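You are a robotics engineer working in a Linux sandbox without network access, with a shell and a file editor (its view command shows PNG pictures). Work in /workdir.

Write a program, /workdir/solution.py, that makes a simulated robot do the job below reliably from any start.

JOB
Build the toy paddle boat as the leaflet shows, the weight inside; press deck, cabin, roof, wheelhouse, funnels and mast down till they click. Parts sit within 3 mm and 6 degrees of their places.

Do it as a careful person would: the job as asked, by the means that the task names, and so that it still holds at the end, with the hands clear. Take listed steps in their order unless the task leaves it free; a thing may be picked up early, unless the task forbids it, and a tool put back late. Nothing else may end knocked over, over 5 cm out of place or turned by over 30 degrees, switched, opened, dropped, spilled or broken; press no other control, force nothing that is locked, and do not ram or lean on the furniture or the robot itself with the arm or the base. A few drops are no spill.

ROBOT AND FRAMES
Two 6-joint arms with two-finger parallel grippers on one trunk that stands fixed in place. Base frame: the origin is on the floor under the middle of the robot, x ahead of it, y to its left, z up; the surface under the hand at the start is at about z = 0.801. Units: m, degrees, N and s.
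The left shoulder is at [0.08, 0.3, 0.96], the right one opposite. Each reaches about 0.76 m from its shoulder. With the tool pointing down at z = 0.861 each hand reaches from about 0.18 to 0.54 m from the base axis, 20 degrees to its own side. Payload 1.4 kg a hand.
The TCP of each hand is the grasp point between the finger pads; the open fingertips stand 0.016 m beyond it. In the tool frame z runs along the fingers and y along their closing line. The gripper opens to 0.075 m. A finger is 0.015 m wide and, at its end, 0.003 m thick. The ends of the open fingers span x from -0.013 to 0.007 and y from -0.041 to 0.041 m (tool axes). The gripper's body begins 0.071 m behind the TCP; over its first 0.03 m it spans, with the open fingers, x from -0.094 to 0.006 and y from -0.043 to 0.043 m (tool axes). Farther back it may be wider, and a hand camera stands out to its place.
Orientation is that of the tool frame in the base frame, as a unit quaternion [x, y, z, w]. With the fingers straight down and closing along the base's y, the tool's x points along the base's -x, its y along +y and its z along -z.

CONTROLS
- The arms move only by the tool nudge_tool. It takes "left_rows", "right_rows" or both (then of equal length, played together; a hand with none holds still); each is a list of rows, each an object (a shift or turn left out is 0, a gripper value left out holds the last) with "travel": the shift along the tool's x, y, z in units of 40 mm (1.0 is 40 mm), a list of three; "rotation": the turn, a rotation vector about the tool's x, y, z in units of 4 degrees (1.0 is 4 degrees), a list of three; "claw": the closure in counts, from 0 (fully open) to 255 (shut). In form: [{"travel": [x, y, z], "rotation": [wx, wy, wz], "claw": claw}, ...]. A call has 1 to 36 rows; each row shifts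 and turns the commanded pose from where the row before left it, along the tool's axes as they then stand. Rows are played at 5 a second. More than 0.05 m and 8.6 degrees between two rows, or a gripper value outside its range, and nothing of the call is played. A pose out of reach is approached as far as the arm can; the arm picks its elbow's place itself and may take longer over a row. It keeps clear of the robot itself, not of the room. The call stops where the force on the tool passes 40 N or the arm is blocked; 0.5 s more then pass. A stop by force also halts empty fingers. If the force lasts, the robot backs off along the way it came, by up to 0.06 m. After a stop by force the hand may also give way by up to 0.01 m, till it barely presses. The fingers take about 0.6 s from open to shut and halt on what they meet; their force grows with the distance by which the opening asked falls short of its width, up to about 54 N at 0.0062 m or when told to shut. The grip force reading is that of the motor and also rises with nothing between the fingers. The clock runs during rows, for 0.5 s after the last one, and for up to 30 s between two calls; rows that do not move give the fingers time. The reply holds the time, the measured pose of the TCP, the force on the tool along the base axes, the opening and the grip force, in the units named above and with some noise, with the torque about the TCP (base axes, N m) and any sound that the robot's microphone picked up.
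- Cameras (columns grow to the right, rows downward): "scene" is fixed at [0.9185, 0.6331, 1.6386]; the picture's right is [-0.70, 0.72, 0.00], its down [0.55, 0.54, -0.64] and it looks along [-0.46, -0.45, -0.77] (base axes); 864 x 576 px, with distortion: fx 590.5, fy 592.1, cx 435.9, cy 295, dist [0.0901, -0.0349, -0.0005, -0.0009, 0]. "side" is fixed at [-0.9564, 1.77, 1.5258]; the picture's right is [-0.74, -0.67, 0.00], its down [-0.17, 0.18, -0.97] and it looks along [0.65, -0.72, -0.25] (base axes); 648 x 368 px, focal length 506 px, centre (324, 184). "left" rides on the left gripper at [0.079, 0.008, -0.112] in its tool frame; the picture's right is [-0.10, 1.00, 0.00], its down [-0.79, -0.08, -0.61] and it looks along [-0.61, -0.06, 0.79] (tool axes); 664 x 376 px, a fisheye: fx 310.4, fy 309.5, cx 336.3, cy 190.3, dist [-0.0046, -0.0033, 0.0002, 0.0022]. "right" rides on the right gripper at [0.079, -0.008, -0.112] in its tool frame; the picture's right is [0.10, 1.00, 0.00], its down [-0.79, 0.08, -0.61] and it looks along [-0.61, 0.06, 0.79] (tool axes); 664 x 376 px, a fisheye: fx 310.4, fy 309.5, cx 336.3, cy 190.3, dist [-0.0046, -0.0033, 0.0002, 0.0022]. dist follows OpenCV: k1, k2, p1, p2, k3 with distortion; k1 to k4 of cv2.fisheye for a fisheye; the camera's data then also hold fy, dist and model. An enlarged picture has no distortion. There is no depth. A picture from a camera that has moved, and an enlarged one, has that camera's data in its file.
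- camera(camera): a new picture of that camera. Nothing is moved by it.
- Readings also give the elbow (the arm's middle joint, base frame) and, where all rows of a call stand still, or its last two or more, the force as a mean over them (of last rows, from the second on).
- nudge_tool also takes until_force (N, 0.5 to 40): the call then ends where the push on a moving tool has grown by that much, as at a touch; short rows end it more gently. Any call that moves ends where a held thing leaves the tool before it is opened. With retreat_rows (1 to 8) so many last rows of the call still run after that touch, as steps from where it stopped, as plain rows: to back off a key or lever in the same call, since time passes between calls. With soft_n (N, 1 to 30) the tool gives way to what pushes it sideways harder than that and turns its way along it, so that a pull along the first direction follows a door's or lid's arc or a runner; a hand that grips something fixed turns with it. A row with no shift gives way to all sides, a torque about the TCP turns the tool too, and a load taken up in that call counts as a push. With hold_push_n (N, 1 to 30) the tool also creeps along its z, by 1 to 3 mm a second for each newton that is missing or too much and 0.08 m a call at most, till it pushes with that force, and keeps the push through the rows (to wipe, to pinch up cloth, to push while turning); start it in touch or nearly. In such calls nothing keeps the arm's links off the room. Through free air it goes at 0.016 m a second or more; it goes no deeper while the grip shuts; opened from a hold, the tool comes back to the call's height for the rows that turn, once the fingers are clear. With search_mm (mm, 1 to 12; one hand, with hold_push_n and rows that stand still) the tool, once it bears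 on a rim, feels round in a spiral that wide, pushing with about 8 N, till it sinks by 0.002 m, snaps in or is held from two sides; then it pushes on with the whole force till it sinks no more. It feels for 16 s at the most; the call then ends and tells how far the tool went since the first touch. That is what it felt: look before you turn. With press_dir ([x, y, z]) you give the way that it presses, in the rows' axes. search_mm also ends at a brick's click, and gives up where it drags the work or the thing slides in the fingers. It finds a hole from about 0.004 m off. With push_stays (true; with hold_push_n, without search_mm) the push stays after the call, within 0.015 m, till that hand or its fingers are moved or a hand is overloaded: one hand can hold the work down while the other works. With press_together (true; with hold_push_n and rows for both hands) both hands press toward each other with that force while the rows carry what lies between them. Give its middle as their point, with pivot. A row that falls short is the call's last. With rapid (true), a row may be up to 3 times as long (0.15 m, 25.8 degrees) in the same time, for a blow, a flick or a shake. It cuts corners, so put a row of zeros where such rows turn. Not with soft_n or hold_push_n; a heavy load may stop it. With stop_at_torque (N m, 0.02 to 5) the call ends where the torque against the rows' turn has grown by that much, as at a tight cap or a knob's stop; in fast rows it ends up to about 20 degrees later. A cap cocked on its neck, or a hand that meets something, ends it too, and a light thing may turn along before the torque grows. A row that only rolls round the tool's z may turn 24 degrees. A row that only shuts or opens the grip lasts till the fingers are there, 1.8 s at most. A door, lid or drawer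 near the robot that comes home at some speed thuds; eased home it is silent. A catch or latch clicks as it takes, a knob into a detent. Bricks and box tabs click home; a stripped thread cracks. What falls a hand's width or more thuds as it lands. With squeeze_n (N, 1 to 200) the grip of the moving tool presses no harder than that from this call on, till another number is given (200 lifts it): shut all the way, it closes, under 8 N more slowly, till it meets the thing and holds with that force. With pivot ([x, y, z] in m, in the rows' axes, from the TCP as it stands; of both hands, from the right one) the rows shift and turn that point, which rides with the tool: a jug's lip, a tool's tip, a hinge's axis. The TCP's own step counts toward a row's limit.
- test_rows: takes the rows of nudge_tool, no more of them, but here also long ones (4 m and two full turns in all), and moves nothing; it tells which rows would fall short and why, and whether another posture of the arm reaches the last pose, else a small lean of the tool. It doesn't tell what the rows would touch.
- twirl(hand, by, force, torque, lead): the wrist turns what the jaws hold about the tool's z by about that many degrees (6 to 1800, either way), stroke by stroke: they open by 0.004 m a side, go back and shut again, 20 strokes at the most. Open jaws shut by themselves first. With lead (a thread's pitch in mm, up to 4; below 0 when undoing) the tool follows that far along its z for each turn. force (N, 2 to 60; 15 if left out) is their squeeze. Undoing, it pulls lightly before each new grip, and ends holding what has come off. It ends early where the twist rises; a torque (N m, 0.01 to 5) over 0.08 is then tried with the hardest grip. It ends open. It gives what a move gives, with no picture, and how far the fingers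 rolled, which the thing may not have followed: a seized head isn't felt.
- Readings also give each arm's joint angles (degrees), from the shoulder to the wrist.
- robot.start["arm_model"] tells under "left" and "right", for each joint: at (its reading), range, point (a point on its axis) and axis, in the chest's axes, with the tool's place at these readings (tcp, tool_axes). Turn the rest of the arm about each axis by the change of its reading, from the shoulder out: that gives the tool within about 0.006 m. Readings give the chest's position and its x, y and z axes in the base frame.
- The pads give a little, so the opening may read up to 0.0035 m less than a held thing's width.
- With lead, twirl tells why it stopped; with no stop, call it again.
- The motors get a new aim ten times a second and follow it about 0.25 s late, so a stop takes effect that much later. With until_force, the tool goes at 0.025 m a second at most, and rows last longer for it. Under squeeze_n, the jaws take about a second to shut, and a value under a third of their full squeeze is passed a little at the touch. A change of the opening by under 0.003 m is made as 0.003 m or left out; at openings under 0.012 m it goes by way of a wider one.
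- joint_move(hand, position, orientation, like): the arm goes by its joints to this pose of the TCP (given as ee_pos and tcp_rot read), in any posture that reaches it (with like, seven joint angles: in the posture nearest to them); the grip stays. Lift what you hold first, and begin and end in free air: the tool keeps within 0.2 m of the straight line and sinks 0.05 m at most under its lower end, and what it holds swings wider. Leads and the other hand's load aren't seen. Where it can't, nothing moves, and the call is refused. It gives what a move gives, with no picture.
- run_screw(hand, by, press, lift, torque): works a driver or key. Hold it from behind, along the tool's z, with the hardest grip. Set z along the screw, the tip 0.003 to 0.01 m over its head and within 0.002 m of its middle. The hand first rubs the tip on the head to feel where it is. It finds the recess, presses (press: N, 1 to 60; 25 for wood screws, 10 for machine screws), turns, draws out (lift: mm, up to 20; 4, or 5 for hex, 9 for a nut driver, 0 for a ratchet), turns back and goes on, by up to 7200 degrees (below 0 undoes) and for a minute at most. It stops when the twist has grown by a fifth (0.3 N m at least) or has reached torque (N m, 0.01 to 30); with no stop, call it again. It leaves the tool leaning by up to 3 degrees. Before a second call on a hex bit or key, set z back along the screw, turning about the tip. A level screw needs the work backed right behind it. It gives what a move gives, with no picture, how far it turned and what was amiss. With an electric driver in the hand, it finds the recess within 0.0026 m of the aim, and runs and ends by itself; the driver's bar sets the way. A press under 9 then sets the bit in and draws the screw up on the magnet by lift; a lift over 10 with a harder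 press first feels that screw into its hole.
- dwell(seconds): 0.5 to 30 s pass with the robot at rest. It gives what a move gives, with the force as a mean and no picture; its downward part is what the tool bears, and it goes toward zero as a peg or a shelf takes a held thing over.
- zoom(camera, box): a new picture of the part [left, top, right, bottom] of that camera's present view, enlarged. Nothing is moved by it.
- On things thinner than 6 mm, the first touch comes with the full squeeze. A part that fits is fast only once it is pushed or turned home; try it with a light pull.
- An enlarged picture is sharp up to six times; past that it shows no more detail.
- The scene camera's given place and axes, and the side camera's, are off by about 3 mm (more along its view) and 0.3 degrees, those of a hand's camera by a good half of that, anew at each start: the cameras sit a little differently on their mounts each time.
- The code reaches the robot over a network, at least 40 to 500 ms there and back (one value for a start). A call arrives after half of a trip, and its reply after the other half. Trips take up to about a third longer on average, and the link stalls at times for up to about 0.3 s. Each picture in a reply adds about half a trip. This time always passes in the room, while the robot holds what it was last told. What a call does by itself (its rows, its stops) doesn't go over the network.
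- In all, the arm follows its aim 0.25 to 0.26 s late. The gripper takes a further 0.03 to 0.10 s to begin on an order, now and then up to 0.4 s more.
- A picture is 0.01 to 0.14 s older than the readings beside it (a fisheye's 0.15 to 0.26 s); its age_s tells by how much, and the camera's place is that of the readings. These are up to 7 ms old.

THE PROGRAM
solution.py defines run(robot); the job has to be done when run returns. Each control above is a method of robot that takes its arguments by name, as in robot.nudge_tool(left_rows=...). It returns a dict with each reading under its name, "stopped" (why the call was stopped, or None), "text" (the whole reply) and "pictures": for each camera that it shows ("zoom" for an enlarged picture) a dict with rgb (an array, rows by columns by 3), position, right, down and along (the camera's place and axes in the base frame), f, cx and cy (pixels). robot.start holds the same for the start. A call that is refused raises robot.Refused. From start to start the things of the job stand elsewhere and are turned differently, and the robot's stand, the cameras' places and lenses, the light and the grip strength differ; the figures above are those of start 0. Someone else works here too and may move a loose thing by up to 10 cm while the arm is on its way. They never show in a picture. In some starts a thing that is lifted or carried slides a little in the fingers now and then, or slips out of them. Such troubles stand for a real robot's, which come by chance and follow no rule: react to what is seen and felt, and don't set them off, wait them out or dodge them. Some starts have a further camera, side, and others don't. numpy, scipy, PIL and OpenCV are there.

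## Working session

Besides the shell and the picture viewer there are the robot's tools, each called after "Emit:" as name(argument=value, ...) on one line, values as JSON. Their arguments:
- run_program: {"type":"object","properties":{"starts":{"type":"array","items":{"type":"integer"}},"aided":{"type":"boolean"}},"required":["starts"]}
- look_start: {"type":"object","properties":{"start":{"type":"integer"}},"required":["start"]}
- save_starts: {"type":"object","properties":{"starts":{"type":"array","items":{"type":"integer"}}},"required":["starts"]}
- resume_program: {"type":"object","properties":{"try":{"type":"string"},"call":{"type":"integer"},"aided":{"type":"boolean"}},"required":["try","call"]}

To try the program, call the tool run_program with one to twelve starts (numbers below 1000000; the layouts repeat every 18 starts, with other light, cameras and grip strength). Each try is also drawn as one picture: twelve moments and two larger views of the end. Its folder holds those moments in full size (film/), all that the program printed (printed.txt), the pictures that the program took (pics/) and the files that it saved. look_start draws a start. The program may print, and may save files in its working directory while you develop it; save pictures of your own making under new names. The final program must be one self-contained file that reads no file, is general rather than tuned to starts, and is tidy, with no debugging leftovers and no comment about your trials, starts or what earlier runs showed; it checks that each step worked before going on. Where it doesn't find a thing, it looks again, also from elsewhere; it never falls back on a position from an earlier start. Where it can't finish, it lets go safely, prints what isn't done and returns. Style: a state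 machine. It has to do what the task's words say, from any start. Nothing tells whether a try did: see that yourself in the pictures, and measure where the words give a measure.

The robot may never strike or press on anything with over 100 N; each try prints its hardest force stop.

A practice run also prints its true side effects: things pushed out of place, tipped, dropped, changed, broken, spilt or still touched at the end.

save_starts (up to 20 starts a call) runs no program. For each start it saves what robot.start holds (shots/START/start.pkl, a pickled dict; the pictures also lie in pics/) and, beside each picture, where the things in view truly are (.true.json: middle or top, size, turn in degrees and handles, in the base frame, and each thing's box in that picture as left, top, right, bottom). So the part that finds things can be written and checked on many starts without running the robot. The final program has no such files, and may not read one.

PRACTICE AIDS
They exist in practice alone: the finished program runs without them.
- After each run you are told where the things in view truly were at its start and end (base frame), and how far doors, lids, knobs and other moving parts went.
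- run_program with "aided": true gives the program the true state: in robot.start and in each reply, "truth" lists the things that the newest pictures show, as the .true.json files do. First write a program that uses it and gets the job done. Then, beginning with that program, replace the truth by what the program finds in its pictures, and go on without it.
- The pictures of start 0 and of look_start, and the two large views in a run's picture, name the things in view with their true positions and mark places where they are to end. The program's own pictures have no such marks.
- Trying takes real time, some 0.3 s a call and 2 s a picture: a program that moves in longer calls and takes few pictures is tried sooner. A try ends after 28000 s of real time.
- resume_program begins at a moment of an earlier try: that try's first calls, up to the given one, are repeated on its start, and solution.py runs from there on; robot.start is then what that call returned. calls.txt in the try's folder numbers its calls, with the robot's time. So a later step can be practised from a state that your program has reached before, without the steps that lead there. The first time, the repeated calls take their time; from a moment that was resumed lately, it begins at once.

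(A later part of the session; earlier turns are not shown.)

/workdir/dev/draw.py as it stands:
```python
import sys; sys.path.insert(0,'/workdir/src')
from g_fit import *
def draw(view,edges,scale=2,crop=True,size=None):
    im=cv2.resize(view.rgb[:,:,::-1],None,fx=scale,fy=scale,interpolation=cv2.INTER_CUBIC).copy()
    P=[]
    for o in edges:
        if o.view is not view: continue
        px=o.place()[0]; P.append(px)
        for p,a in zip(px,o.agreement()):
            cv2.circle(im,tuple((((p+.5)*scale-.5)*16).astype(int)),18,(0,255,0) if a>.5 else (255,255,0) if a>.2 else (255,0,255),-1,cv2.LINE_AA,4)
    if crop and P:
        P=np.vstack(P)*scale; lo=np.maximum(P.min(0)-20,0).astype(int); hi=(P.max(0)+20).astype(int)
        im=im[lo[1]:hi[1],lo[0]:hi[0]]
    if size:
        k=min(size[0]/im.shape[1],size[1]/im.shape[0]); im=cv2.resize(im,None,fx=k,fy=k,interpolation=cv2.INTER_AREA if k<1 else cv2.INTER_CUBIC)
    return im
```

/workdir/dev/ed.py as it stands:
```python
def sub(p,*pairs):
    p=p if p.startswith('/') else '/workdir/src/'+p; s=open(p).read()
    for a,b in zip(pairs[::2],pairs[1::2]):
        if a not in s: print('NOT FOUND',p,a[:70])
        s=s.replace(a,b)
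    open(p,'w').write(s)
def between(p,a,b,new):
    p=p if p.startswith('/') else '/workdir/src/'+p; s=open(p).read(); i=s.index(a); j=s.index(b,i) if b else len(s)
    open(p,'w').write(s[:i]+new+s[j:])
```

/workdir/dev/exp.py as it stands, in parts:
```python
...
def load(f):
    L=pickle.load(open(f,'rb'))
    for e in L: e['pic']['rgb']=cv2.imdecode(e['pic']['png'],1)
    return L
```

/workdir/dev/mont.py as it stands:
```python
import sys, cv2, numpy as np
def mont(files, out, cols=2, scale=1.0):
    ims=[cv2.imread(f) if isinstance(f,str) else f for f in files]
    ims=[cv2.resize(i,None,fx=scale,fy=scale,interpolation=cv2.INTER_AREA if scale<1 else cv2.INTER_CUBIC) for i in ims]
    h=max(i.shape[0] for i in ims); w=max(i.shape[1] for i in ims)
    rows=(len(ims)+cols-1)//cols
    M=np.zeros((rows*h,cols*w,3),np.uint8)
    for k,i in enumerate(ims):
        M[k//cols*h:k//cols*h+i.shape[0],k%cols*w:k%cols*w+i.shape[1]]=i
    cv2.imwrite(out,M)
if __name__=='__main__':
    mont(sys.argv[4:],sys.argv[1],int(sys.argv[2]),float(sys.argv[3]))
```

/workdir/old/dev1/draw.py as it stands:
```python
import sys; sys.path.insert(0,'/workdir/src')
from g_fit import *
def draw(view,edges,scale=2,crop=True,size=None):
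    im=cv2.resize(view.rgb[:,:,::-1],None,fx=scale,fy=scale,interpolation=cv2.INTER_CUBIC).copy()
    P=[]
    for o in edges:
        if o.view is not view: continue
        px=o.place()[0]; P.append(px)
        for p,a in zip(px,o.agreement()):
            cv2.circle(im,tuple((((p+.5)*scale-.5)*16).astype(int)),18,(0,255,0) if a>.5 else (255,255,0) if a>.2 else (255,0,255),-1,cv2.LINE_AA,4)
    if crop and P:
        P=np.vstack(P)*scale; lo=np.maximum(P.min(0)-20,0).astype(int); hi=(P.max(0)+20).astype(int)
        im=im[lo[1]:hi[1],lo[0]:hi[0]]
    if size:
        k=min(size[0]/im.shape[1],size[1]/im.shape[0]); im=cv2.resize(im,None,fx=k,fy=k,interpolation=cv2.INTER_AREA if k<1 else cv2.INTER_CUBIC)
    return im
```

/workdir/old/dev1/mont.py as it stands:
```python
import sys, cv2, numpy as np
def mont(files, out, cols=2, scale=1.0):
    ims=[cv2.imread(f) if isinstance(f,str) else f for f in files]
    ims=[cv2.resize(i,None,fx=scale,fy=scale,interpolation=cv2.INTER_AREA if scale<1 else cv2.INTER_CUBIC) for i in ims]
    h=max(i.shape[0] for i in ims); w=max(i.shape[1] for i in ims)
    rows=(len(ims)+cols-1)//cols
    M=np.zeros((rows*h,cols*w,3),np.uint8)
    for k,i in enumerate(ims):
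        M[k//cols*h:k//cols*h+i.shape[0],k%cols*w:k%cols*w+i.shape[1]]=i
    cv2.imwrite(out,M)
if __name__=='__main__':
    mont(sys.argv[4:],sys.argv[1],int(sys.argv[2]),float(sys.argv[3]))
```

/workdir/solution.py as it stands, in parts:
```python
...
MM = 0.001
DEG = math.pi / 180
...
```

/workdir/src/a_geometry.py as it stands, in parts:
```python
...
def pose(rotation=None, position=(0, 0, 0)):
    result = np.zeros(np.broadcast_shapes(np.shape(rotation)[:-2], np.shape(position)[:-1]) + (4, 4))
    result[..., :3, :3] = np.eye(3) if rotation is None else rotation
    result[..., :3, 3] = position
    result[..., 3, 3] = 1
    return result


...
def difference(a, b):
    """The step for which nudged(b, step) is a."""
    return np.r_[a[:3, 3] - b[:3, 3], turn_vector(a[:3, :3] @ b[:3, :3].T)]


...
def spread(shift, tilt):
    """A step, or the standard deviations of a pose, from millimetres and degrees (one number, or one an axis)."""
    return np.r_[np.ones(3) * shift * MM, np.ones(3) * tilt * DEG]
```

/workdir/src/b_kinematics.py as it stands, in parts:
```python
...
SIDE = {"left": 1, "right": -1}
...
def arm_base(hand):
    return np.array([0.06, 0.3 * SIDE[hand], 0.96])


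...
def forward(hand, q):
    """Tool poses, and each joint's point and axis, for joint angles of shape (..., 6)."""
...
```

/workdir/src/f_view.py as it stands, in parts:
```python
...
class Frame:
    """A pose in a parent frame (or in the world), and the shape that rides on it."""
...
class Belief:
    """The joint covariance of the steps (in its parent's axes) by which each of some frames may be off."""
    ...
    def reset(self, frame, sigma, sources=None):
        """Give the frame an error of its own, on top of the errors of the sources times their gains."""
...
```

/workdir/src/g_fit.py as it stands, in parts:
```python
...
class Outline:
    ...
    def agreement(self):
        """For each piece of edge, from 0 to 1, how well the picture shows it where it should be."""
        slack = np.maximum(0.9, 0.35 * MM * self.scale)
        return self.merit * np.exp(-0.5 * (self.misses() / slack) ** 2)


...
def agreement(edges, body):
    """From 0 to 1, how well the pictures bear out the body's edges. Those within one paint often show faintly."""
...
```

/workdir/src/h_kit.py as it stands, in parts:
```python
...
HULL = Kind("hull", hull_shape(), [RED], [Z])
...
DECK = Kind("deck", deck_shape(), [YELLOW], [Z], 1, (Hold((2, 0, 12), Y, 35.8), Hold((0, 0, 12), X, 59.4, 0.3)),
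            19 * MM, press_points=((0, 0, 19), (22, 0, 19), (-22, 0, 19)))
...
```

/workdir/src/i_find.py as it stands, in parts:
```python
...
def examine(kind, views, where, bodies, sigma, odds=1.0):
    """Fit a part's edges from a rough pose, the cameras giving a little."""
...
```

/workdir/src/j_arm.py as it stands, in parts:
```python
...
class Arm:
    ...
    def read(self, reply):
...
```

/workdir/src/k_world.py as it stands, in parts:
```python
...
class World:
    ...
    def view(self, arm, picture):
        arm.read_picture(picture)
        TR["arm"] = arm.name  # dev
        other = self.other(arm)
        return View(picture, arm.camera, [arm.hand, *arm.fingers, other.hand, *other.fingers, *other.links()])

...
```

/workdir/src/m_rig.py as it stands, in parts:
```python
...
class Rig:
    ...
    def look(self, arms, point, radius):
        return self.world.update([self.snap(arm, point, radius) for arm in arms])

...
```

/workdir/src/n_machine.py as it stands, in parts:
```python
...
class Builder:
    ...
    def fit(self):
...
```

View /workdir/v/a.png

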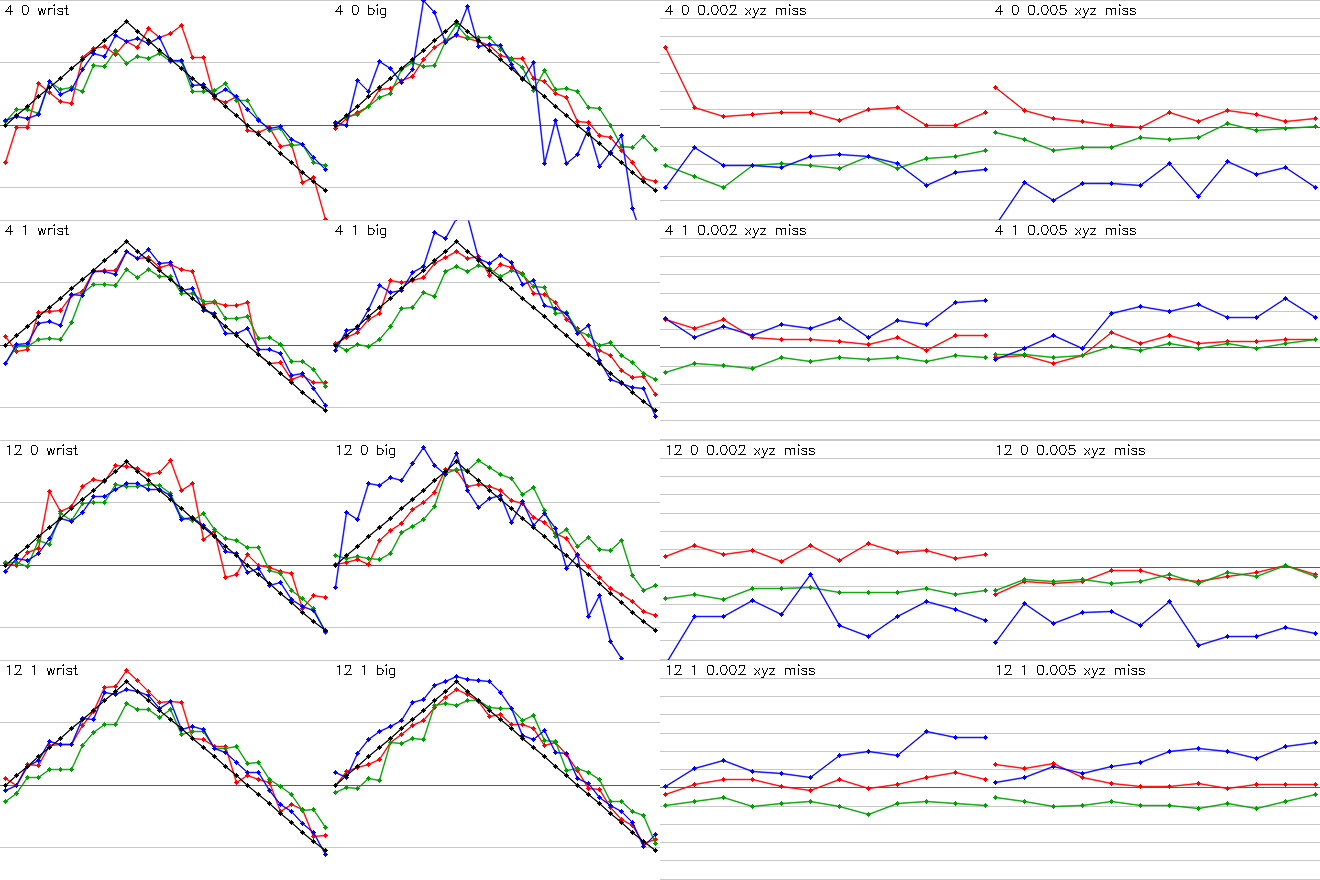

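View /workdir/v/b.png

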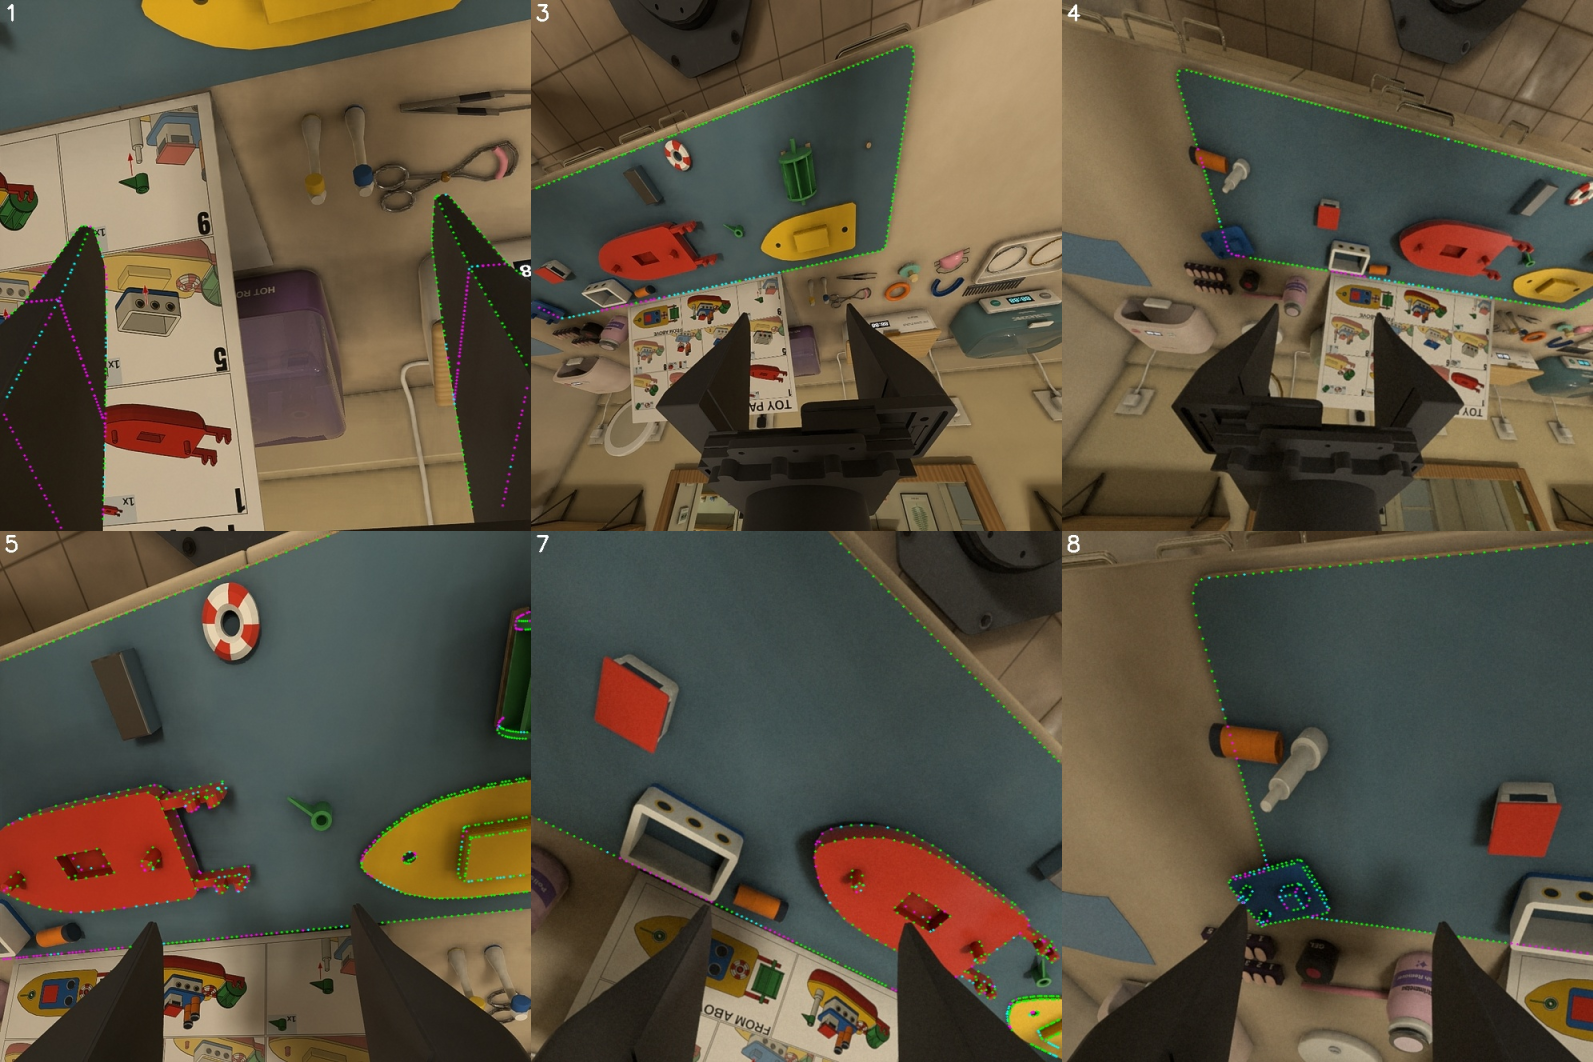

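View /workdir/v/c.png

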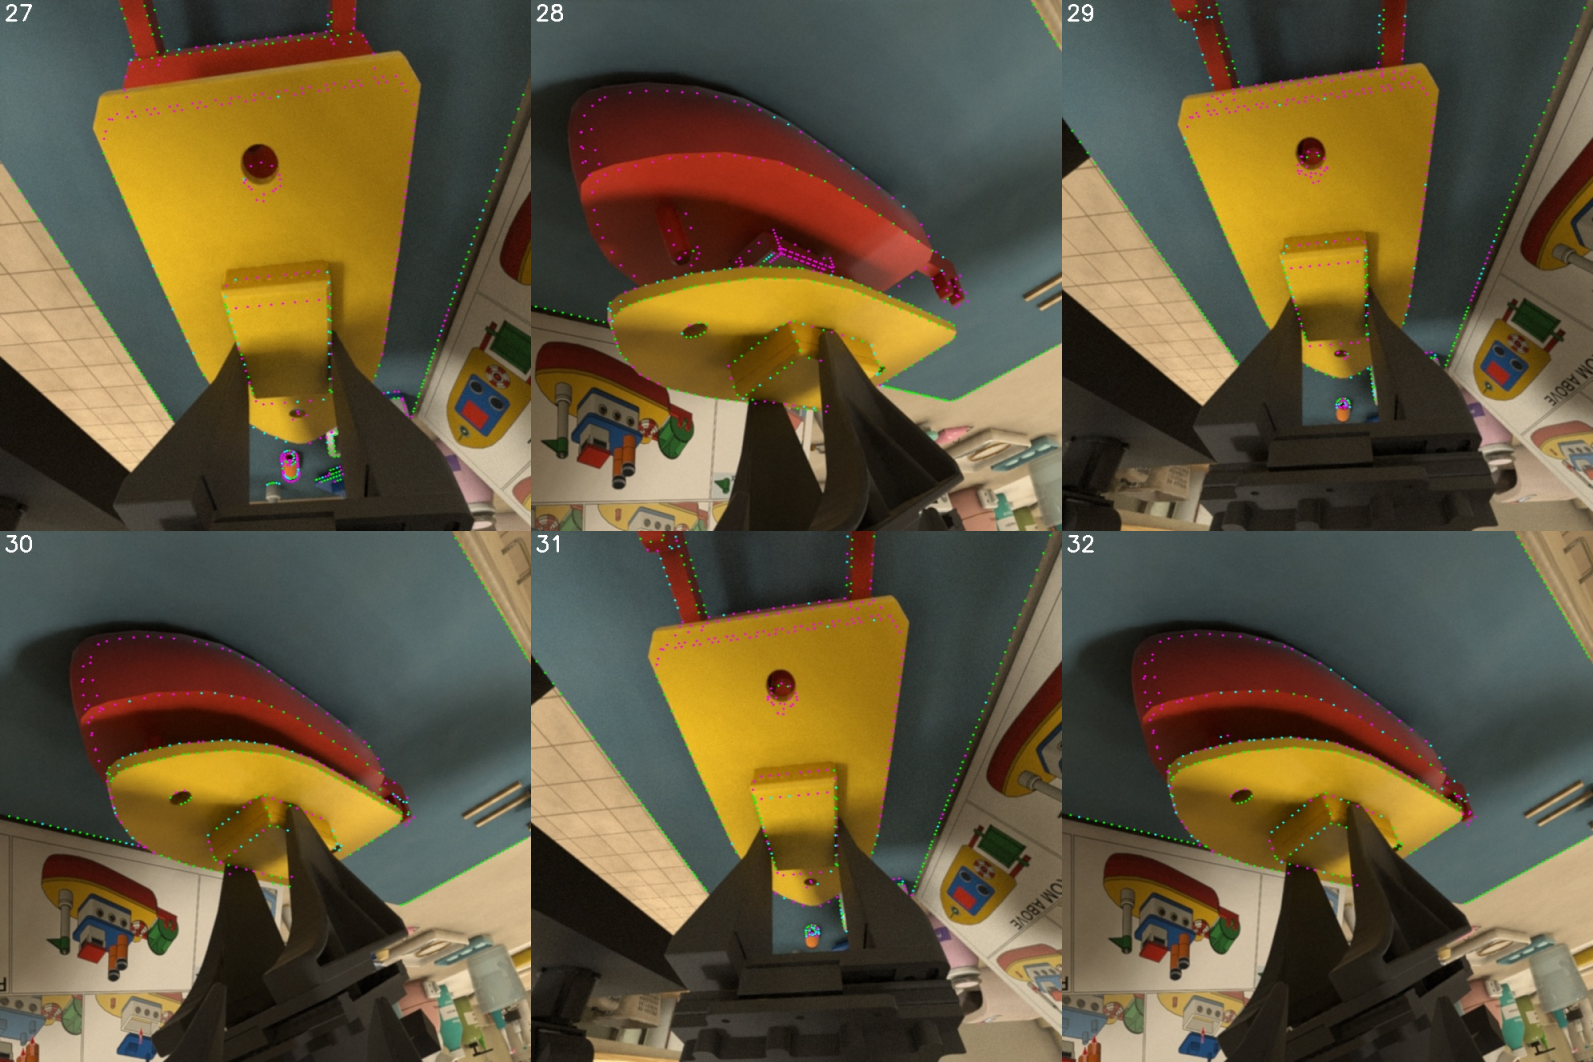

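```bash
cd /workdir && python - <<'EOF'
import json,glob
names=['boat hull','boat deck','metal weight','paddle wheel','boat cabin','cabin roof','boat wheelhouse','orange funnel','boat mast','green flag','life ring','boat work board']
print(names)
for s in range(18):
    T={}
    for f in glob.glob(f'shots/{s}/pics/*.true.json'):
        d=json.load(open(f)); d=d if isinstance(d,list) else d.get('things',d)
        for t in d: T[t['name']]=t
    print(s,' | '.join(','.join('%.0f'%(x*1000) for x in T[n]['size']) if n in T else '-' for n in names))
print(T['boat hull'])
EOF
```

```text
['boat hull', 'boat deck', 'metal weight', 'paddle wheel', 'boat cabin', 'cabin roof', 'boat wheelhouse', 'orange funnel', 'boat mast', 'green flag', 'life ring', 'boat work board']
0 220,84,55 | 178,84,19 | 40,20,22 | 44,74,44 | 72,48,34 | 82,56,28 | 33,33,30 | 20,20,44 | 19,19,81 | 33,13,17 | 28,28,10 | 860,236,17
1 220,84,55 | 178,84,19 | 40,20,22 | 44,74,44 | 72,48,34 | 82,56,28 | 33,33,30 | 20,20,44 | 19,19,81 | 33,13,17 | 28,28,10 | -
2 220,84,55 | 178,84,19 | 40,20,22 | 44,74,44 | 72,48,34 | 82,56,28 | 33,33,30 | 20,20,44 | 19,19,81 | 33,13,17 | 28,28,10 | -
3 220,84,55 | 178,84,19 | 40,20,22 | 44,74,44 | 72,48,34 | 82,56,28 | 33,33,30 | 20,20,44 | 19,19,81 | 33,13,17 | 28,28,10 | -
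4 220,84,55 | 178,84,19 | 40,20,22 | 44,74,44 | 72,48,34 | 82,56,28 | 33,33,30 | 20,20,44 | 19,19,81 | 33,13,17 | 28,28,10 | -
5 220,84,55 | 178,84,19 | 40,20,22 | 44,74,44 | 72,48,34 | 82,56,28 | 33,33,30 | 20,20,44 | 19,19,81 | 33,13,17 | 28,28,10 | 860,236,17
6 220,84,55 | 178,84,19 | 40,20,22 | 44,74,44 | 72,48,34 | 82,56,28 | 33,33,30 | 20,20,44 | 19,19,81 | 33,13,17 | 28,28,10 | -
7 220,84,55 | 178,84,19 | 40,20,22 | 44,74,44 | 72,48,34 | 82,56,28 | 33,33,30 | 20,20,44 | 19,19,81 | 33,13,17 | 28,28,10 | -
8 220,84,55 | 178,84,19 | 40,20,22 | 44,74,44 | 72,48,34 | 82,56,28 | 33,33,30 | 20,20,44 | 19,19,81 | 33,13,17 | 28,28,10 | 860,236,17
9 220,84,55 | 178,84,19 | 40,20,22 | 44,74,44 | 72,48,34 | 82,56,28 | 33,33,30 | 20,20,44 | 19,19,81 | 33,13,17 | 28,28,10 | -
10 220,84,55 | 178,84,19 | 40,20,22 | 44,74,44 | 72,48,34 | 82,56,28 | 33,33,30 | 20,20,44 | 19,19,81 | 33,13,17 | 28,28,10 | -
11 220,84,55 | 178,84,19 | 40,20,22 | 44,74,44 | 72,48,34 | 82,56,28 | 33,33,30 | 20,20,44 | 19,19,81 | 33,13,17 | 28,28,10 | 860,236,17
12 220,84,55 | 178,84,19 | 40,20,22 | 44,74,44 | 72,48,34 | 82,56,28 | 33,33,30 | 20,20,44 | 19,19,81 | 33,13,17 | 28,28,10 | -
13 220,84,55 | 178,84,19 | 40,20,22 | 44,74,44 | 72,48,34 | 82,56,28 | 33,33,30 | 20,20,44 | 19,19,81 | 33,13,17 | 28,28,10 | -
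14 220,84,55 | 178,84,19 | 40,20,22 | 44,74,44 | 72,48,34 | 82,56,28 | 33,33,30 | 20,20,44 | 19,19,81 | 33,13,17 | 28,28,10 | -
15 220,84,55 | 178,84,19 | 40,20,22 | 44,74,44 | 72,48,34 | 82,56,28 | 33,33,30 | 20,20,44 | 19,19,81 | 33,13,17 | 28,28,10 | 860,236,17
16 220,84,55 | 178,84,19 | 40,20,22 | 44,74,44 | 72,48,34 | 82,56,28 | 33,33,30 | 20,20,44 | 19,19,81 | 33,13,17 | 28,28,10 | -
17 220,84,55 | 178,84,19 | 40,20,22 | 44,74,44 | 72,48,34 | 82,56,28 | 33,33,30 | 20,20,44 | 19,19,81 | 33,13,17 | 28,28,10 | -
{'name': 'boat hull', 'centre': [0.435, -0.136, 0.843], 'size': [0.22, 0.084, 0.055], 'yaw': -112.0, 'tilt': 0, 'foot_top_z': [0.815, 0.87], 'box': [-14, 204, 79, 295]}
```

```bash
cd /workdir/dev && grep -v "move\|TEXT" ../runs/010_start12/out.txt | head -52 | cut -c1-200; cat > show.py <<'EOF'
"""show.py run start cols scale n n n ..."""
import sys,glob
from mont import mont
d=glob.glob('/workdir/runs/%03d_start%s'%(int(sys.argv[1]),sys.argv[2]))[0]
mont([d+'/o%03d.jpg'%int(i) for i in sys.argv[5:]],'/workdir/v/a.png',int(sys.argv[3]),float(sys.argv[4]))
EOF
python show.py 10 12 3 .7 1 3 4 5 7 13; ls ../runs/010_start12/pics | head -8; cat ../runs/010_start12/pics/003*.json
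```

```text
   0 c0 p0 SURVEY None
   4 c3 p1    look finger 0.68/168 finger 0.53/173
   4 c3 p1 mount [ 0.2  0.4  0.2 -0.1 -0.1 -0. ]
   8 c6 p2    look finger 0.50/175 finger 0.67/171
   8 c6 p2 mount [ 1.2 -0.8  0.2 -0.1  0.1  0.2]
   8 c8 p4    look board 0.53/395
   8 c8 p4   spot hull None
   8 c8 p4   spot deck ('0.46', array([ 56.8, 291.9,   0.1]), array([-0.,  0.,  1.]))
   8 c8 p4   spot roof ('0.47', array([  57.6, -357.7,   28.5]), array([-0., -0., -1.]))
   8 c8 p4   spot wheel ('0.64', array([-89.3, 324. ,  21.7]), array([0.9, 0.4, 0. ]))
   8 c8 p4   spot cabin None
   8 c8 p4     aim left [-22.2  23.5  77.5  67.6 -17.  -12.8] of 82
  13 c10 p5    look board 0.44/122 deck 0.44/192 roof 0.44/102
  13 c10 p5     aim left [ -6.9   7.5  96.5  65.    4.2 -31.3] of 108
  16 c12 p6    look board 0.42/137 deck 0.32/194 wheel 0.73/162
  16 c12 p6     aim right [13.  18.9 81.3 71.4 10.9 -7.2] of 103
  18 c14 p7    look board 0.69/132
  18 c14 p7     aim right [-7.3 16.7 84.9 70.9 -8.7  1.4] of 109
  21 c16 p8    look board 0.54/135 roof 0.44/151
  21 c16 p8   spot hull ('0.49', array([ 4. , -7.9,  0.1]), array([-0.,  0.,  1.]))
  21 c16 p8   spot cabin ('0.58', array([  67.1, -197.8,    0.4]), array([-0.,  0.,  1.]))
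  21 c16 p8   spot wheelho None
  21 c16 p8   spot funnel None
  21 c16 p8   spot funnel None
  21 c16 p8   spot ring None
  21 c16 p8   spot mast ('0.74', array([ -40.4, -370.8,    0.1]), array([0., 0., 1.]))
  21 c16 p8   spot flag None
  21 c16 p8   spot weight ('0.49', array([-102.9,   85.8,   -0.3]), array([-0.,  0.,  1.]))
  21 c16 p8   spot wheelho None
  21 c16 p8   spot funnel ('0.39', array([  -8.1, -271. ,    9.6]), array([ 1. , -0.3,  0. ]))
  21 c16 p8   spot funnel ('0.29', array([ -93.4, -297.6,    9. ]), array([ 1. , -0.3,  0. ]))
  21 c16 p8   spot ring None
  21 c16 p8   spot flag ('0.47', array([-105.2,  325.1,    6.9]), array([-0.2,  1. ,  0. ]))
  21 c16 p8 CHOOSE None
  21 c16 p8 FETCH weight
  33 c17 p8       opening 36.0 36.1
  33 c17 p8     travel right [ 61.1  32.9  84.2  62.6   0.6 101.5] shortfall 0.0
  41 c19 p9    look board 0.49/27 hull 0.32/59 weight 0.56/198
  42 c21 p10    look board 0.52/14 weight 0.60/178
  48 c27 p11    look board 0.52/11 weight 0.65/181
  48 c27 p11   grasp miss [ 0.7  0.1 -1.2 -0.1 -0.1  0.1]
  50 c28 p11       opening 0.0 19.8
  51 c30 p12    look board 0.54/10 weight 0.61/181
  51 c30 p12   in hand [ 0.  -0.2 -0.4  0.7 -0.5  0.3]
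  51 c30 p12 FIT weight
  51 c30 p12     travel right [39.9 42.8 64.5 72.1  1.5 48.8] shortfall 0.0
  56 c32 p13    look board 0.67/96 hull 0.28/111 weight 0.43/181
  56 c32 p13     aim left [-18.1  -1.1 115.8  36.5 -44.8 -79.9] of 31
  60 c35 p15    look board 0.50/206 hull 0.25/258 weight 0.28/341 cabin 0.09/119 roof 0.15/39 funnel 0.06/42 funnel 0.18/104
  68 c44 p17    look hull 0.29/229 weight 0.26/345 cabin 0.02/32 funnel 0.10/17
  68 c44 p17   above [ 0.  -0.3 -1.5 -0.  -0.2 -0.6] in hand [-0.2 -0.2 -0.1  1.  -0.4  0.3]
  70 c45 p17   engaged [ 0.   0.2 14.8  0.2 -0.2 -0.4]
000_left.json
000_left.png
000_right.json
000_right.png
000_scene.json
000_scene.png
000_side.json
000_side.png
{"position": [0.2625, 0.2803, 1.168], "right": [0.2269, 0.9736, 0.0261], "down": [0.5865, -0.158, 0.7944], "along": [0.7774, -0.165, -0.6069], "f": 817.1, "cx": 334.2, "cy": 374.5, "age_s": 0.154}
```

View /workdir/v/a.png

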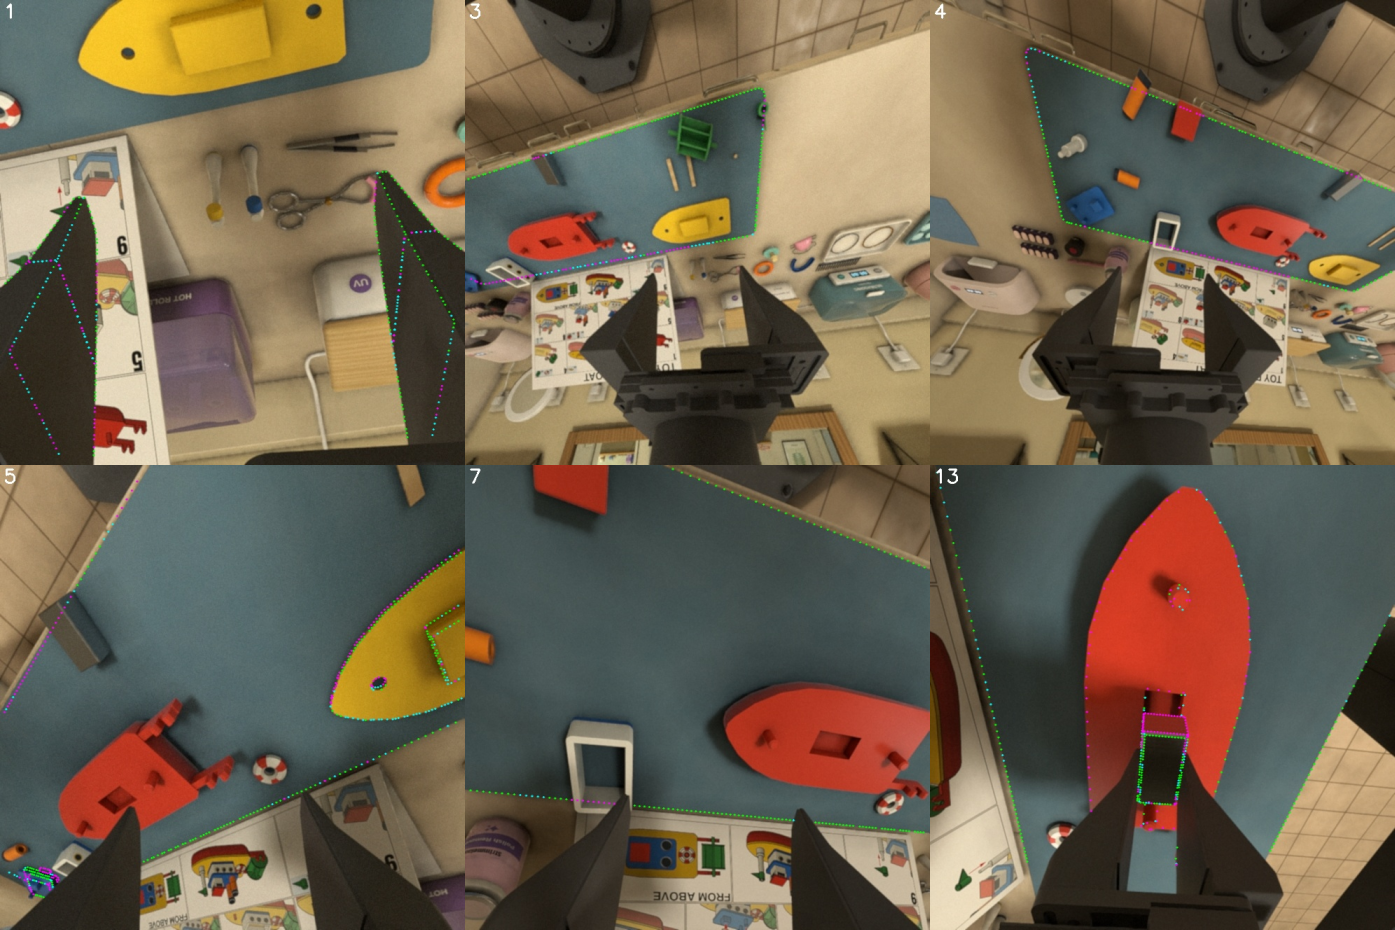

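```bash
cd /workdir/dev && ls ../runs/010_start12/pics | grep png | head -20 | tr '\n' ' '; cat > rec.py <<'EOF'
"""recorded runs: looks.pkl + pics"""
import os; os.environ['OPENBLAS_NUM_THREADS']='1'
import sys,glob,json,pickle,time; sys.path.insert(0,'/workdir/src')
from n_machine import *
from draw import draw
from mont import mont
np.set_printoptions(precision=2,suppress=True,linewidth=170)
def mmdeg(d): return np.r_[d[:3] / MM, d[3:] / DEG]
def nm(b): return b.kind.name.split()[-1][:7] if isinstance(b, Part) else 'board' if b.shape.radius > .3 else 'finger'
def picture(f):
    p=json.load(open(f[:-4]+'.json')); p['rgb']=cv2.imread(f)[:,:,::-1].copy(); return p
class Rec:
    def __init__(s,run,start=None):
        s.d=run if start is None else glob.glob('/workdir/runs/%03d_start%d'%(run,start))[0]; s.looks=[]
        with open(s.d+'/looks.pkl','rb') as f:
            while True:
                try: s.looks.append(pickle.load(f))
                except Exception: break
    def pic(s,v): return picture(glob.glob(s.d+'/pics/%03d_*.png'%v['call'])[0])
    def start(s):
        if os.path.exists(s.d+'/start.pkl'): r=pickle.load(open(s.d+'/start.pkl','rb'))
        else: r=pickle.load(open('/workdir/shots/%s/start.pkl'%s.d.split('start')[-1],'rb'))
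        r['pictures']={h:picture(s.d+'/pics/000_%s.png'%h) for h in SIDE}
        return r
    def views(s,w,look):
        for a,r in zip(w.arms,look['arms']):
            T=forward(a.name,r['q'])[0]
            a.read({a.name+'_tcp_rot':Rotation.from_matrix(T[:3,:3]).as_quat(),a.name+'_ee_pos':T[:3,3],a.name+'_width':r['width'],a.name+'_force':[0,0,0]})
        return [w.view(w.arms[v['arm']=='right'],s.pic(v)) for v in look['views']]
def agr(edges): return ' '.join('%s %.2f'%(nm(b),agreement(edges,b)) for b in dict.fromkeys(o.body for o in edges))
EOF
cat > t18.py <<'EOF'
from rec import *
for s in (3,4,12):
  R=Rec(10,s)
  for l in R.looks[2:20:2]: print(l['n'],l['board'][:3,3]/MM,*[(mmdeg(difference(a['base'],pose(position=arm_base(h)))),a['offsets']/DEG) for h,a in zip(SIDE,l['arms'])][:1],l['arms'][0]['play']/DEG)
R=Rec(10,12); w=World(R.start())
ims=[]
for l in R.looks:
  if l['n'] in (5,6,22,23,13):
    v=R.views(w,l)[0]; v.frame=Frame(l['views'][0]['pose']); v.blockers=[]
    kind,i=(HULL,0) if l['n']==13 else (DECK,2)
    s=examine(kind,[v],l['parts'][i][1],[],spread(6,2)); print(l['n'],s.quality,mmdeg(difference(s.pose,l['parts'][i][1])))
EOF
timeout 100 python t18.py | sed 's/array//g'
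```

```text
000_left.png 000_right.png 000_scene.png 000_side.png 003_zoom.png 007_zoom.png 008_zoom.png 009_zoom.png 012_zoom.png 014_zoom.png 017_zoom.png 019_zoom.png 024_zoom.png 026_zoom.png 033_zoom.png 037_zoom.png 040_zoom.png 042_zoom.png 043_zoom.png 053_zoom.png 4 [409.51 -20.8  812.31] (([-2.04, -1.  ,  0.62,  0.  , -0.19,  0.09]), ([ 0.04, -0.54, -0.66, -1.05, -0.2 ,  1.73])) [ 0.   -0.   -0.   -0.02 -0.    0.01]
6 [412.58 -22.23 811.67] (([-6.22,  0.01,  0.66,  0.33, -0.63, -0.08]), ([-0.02,  0.38, -0.61, -1.88, -0.2 ,  2.33])) [-0.03  0.03  0.03 -0.   -0.14  0.03]
8 [415.92 -19.97 811.35] (([-1.78,  2.71,  0.89,  0.26, -0.59, -0.14]), ([-0.05,  0.43, -0.6 , -1.97, -0.15,  2.11])) [-0.02  0.03  0.02 -0.04 -0.12  0.04]
4 [428.97 -99.81 809.86] (([ 6.22,  0.54,  0.81, -0.01,  0.25,  0.01]), ([-0.  ,  0.75,  0.62,  1.9 , -0.08, -0.67])) [-0.    0.01  0.    0.03 -0.   -0.  ]
6 [422.45 -96.71 814.11] (([10.37, -0.14, -1.46, -0.32, -0.62,  0.11]), ([-0.04,  0.09,  0.63,  4.01,  0.36,  0.34])) [ 0.    0.05  0.02 -0.22 -0.07  0.16]
8 [423.37 -94.42 814.05] (([ 9.81,  0.94, -1.55, -0.31, -0.63,  0.24]), ([0.03, 0.08, 0.64, 4.04, 0.36, 0.37])) [ 0.01  0.04  0.02 -0.21 -0.07  0.15]
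10 [422.27 -95.21 821.63] (([10.34,  1.28, -7.81, -0.43, -1.18,  0.13]), ([ 0.08, -0.05, -1.29,  6.19,  0.52,  0.66])) [ 0.15  0.18  0.2  -0.4   0.13  0.09]
12 [422.1  -95.52 824.35] (([10.21,  0.92, -9.99, -0.52, -1.04,  0.09]), ([ 0.12,  0.06, -2.58,  7.28,  0.55,  0.54])) [ 0.1   0.2   0.21 -0.16 -0.06  0.08]
15 [422.16 -95.96 824.46] (([ 9.66,  0.74, -9.97, -0.11, -1.33,  0.29]), ([ 0.15,  0.46, -2.7 ,  7.56,  0.04,  0.63])) [ 0.14  0.16  0.15  0.19 -0.03  0.14]
19 [422.58 -95.84 824.34] (([ 9.38,  0.81, -9.75, -0.09, -1.36,  0.32]), ([ 0.14,  0.46, -2.58,  7.47,  0.01,  0.69])) [ 0.06  0.12  0.13  0.18 -0.12  0.07]
23 [422.5  -95.84 824.37] (([ 9.45,  0.74, -9.77, -0.1 , -1.39,  0.32]), ([ 0.14,  0.47, -2.58,  7.47,  0.03,  0.68])) [0.08 0.09 0.09 0.13 0.02 0.05]
27 [422.44 -95.84 824.28] (([ 9.37,  0.81, -9.68, -0.08, -1.39,  0.33]), ([ 0.14,  0.48, -2.54,  7.44,  0.01,  0.69])) [ 0.04  0.06  0.08  0.07 -0.05  0.02]
4 [407.27 -52.82 812.42] (([-1.61,  4.14, -0.85, -0.44, -0.01,  0.33]), ([ 0.17, -0.21,  0.02, -0.39, -0.46, -0.73])) [ 0.01 -0.    0.   -0.01 -0.01 -0.  ]
6 [406.15 -49.05 815.93] (([-1.12,  2.49, -2.93,  0.03, -0.87, -0.01]), ([ 0.13,  1.38, -2.08,  1.13,  0.59, -0.86])) [-0.17  0.09  0.06 -0.02  0.3  -0.02]
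8 [404.23 -50.3  816.85] (([-1.75,  2.32, -2.42,  0.1 , -0.82, -0.07]), ([ 0.1 ,  1.28, -2.13,  1.19,  0.48, -0.95])) [-0.17  0.08  0.05 -0.    0.29 -0.02]
10 [405.4  -50.06 816.81] (([-1.76,  2.11, -2.55,  0.1 , -0.81,  0.02]), ([ 0.15,  1.27, -2.15,  1.21,  0.49, -0.91])) [-0.16  0.08  0.05 -0.    0.27 -0.01]
12 [405.65 -49.87 816.62] (([-1.63,  2.19, -2.64,  0.09, -0.81,  0.02]), ([ 0.15,  1.28, -2.14,  1.19,  0.49, -0.92])) [-0.15  0.07  0.05 -0.    0.26 -0.01]
15 [409.48 -49.99 814.31] (([-4.36,  1.66,  0.85, -0.03, -1.06, -0.1 ]), ([ 0.12,  1.98, -1.38, -0.38,  1.08, -0.89])) [-0.18 -0.08 -0.04  0.19  0.69 -0.1 ]
19 [409.55 -49.98 814.43] (([-4.41,  1.75,  1.06, -0.03, -1.01, -0.09]), ([ 0.12,  1.94, -1.37, -0.38,  1.1 , -0.87])) [-0.18 -0.07 -0.02  0.24  0.68 -0.09]
22 [406.21 -48.43 815.28] (([-2.02,  1.7 , -0.86,  0.11, -1.4 , -0.09]), ([ 0.13,  1.1 , -0.76,  0.11,  0.96, -0.59])) [-0.08 -0.13 -0.15  0.12  0.15 -0.01]
24 [404.96 -48.53 817.44] (([-2.66,  2.09, -3.25,  0.01, -1.35, -0.16]), ([ 0.09,  1.16, -1.83,  1.15,  1.08, -0.36])) [-0.04  0.01 -0.05  0.25  0.02  0.02]Traceback (most recent call last):
  File "/workdir/dev/t18.py", line 9, in <module>
    v=R.views(w,l)[0]; v.frame=Frame(l['views'][0]['pose']); v.blockers=[]
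      ~~~~~~~^^^^^
  File "/workdir/dev/rec.py", line 29, in views
    return [w.view(w.arms[v['arm']=='right'],s.pic(v)) for v in look['views']]
                                             ~~~~~^^^
  File "/workdir/dev/rec.py", line 19, in pic
    def pic(s,v): return picture(glob.glob(s.d+'/pics/%03d_*.png'%v['call'])[0])
                                 ~~~~~~~~~~~~~~~~~~~~~~~~~~~~~~~~~~~~~~~~~~~^^^
IndexError: list index out of range
```

```bash
cd /workdir/dev && python - <<'EOF'
from ed import *
sub('/workdir/dev/rec.py',"    def pic(s,v): return picture(glob.glob(s.d+'/pics/%03d_*.png'%v['call'])[0])","""        F=sorted(glob.glob(s.d+'/pics/*_zoom.png'),key=lambda f:int(f.split('/')[-1].split('_')[0]))
        for l in s.looks:
            for k,v in enumerate(l['views']): v['n']=l['n']-len(l['views'])+k+1; v['file']=F[v['n']-1] if v['n']<=len(F) else None
    def pic(s,v): return picture(v['file'])""")
EOF
cat > t18.py <<'EOF'
from rec import *
R=Rec(10,12); w=World(R.start())
ims=[]
for l in R.looks:
  if l['n'] in (5,6,22,23,13):
    v=R.views(w,l)[0]; v.frame=Frame(l['views'][0]['pose']); v.blockers=[]
    kind,i=(HULL,0) if l['n']==13 else (DECK,2)
    s=examine(kind,[v],l['parts'][i][1],[],spread(6,2)); print(l['n'],s.quality,mmdeg(difference(s.pose,l['parts'][i][1])))
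l=R.looks[2]; V=R.views(w,l)
for v,r in zip(V,l['views']):
    v.frame=Frame(r['pose']); b=Belief(); b.reset(v.frame,spread(8,1)); w.board.local=l['board']
    e=fit(b,[v],[w.board],[w.board]); print(agr(e),mmdeg(difference(v.frame.pose,r['pose'])),v.focal,v.middle); ims.append(draw(v,e,2.4))
mont(ims,'../v/a.png',1)
EOF
timeout 100 python t18.py | sed 's/array//g'; head -30 ../runs/010_start12/calls.txt | cut -c1-100
```

```text
5 0.3759679390267175 [ 0.75 -0.13 -1.61 -0.15 -0.61  0.17]
6 0.6133435286754091 [-1.45  3.69  2.59 -0.87 -0.38 -0.65]
13 0.4376586940506037 [ 0.35 -0.31  2.14 -0.38  0.47  0.05]
22 0.7327787531124567 [ 1.24  8.36  4.9  -0.6  -1.21 -0.6 ]
23 0.742616708468707 [ 0.75  6.23  3.37 -0.76 -1.25 -0.24]
 [ 0.    0.    0.   -0.    0.    0.03] 239.1 [332.1 416.4]
board 0.52 [-0.4  -0.29 -0.34  0.02 -0.07  0.  ] 239.1 [332.1 416.4]
1 1.6 s nudge_tool
2 3.8 s nudge_tool
3 3.9 s zoom
4 5.5 s nudge_tool
5 7.7 s nudge_tool
6 7.8 s zoom
7 8.0 s zoom
8 8.1 s zoom
9 13.2 s nudge_tool
10 13.3 s zoom
11 16.0 s nudge_tool
12 16.1 s zoom
13 18.4 s nudge_tool
14 18.5 s zoom
15 21.2 s nudge_tool
16 21.3 s zoom
17 33.3 s nudge_tool
18 40.9 s nudge_tool
19 41.0 s zoom
20 42.3 s nudge_tool
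21 42.4 s zoom
22 44.1 s nudge_tool
23 45.1 s nudge_tool
24 46.1 s nudge_tool
25 47.0 s nudge_tool
26 48.0 s nudge_tool
27 48.1 s zoom
28 49.6 s nudge_tool
29 51.2 s nudge_tool
30 51.3 s zoom
```

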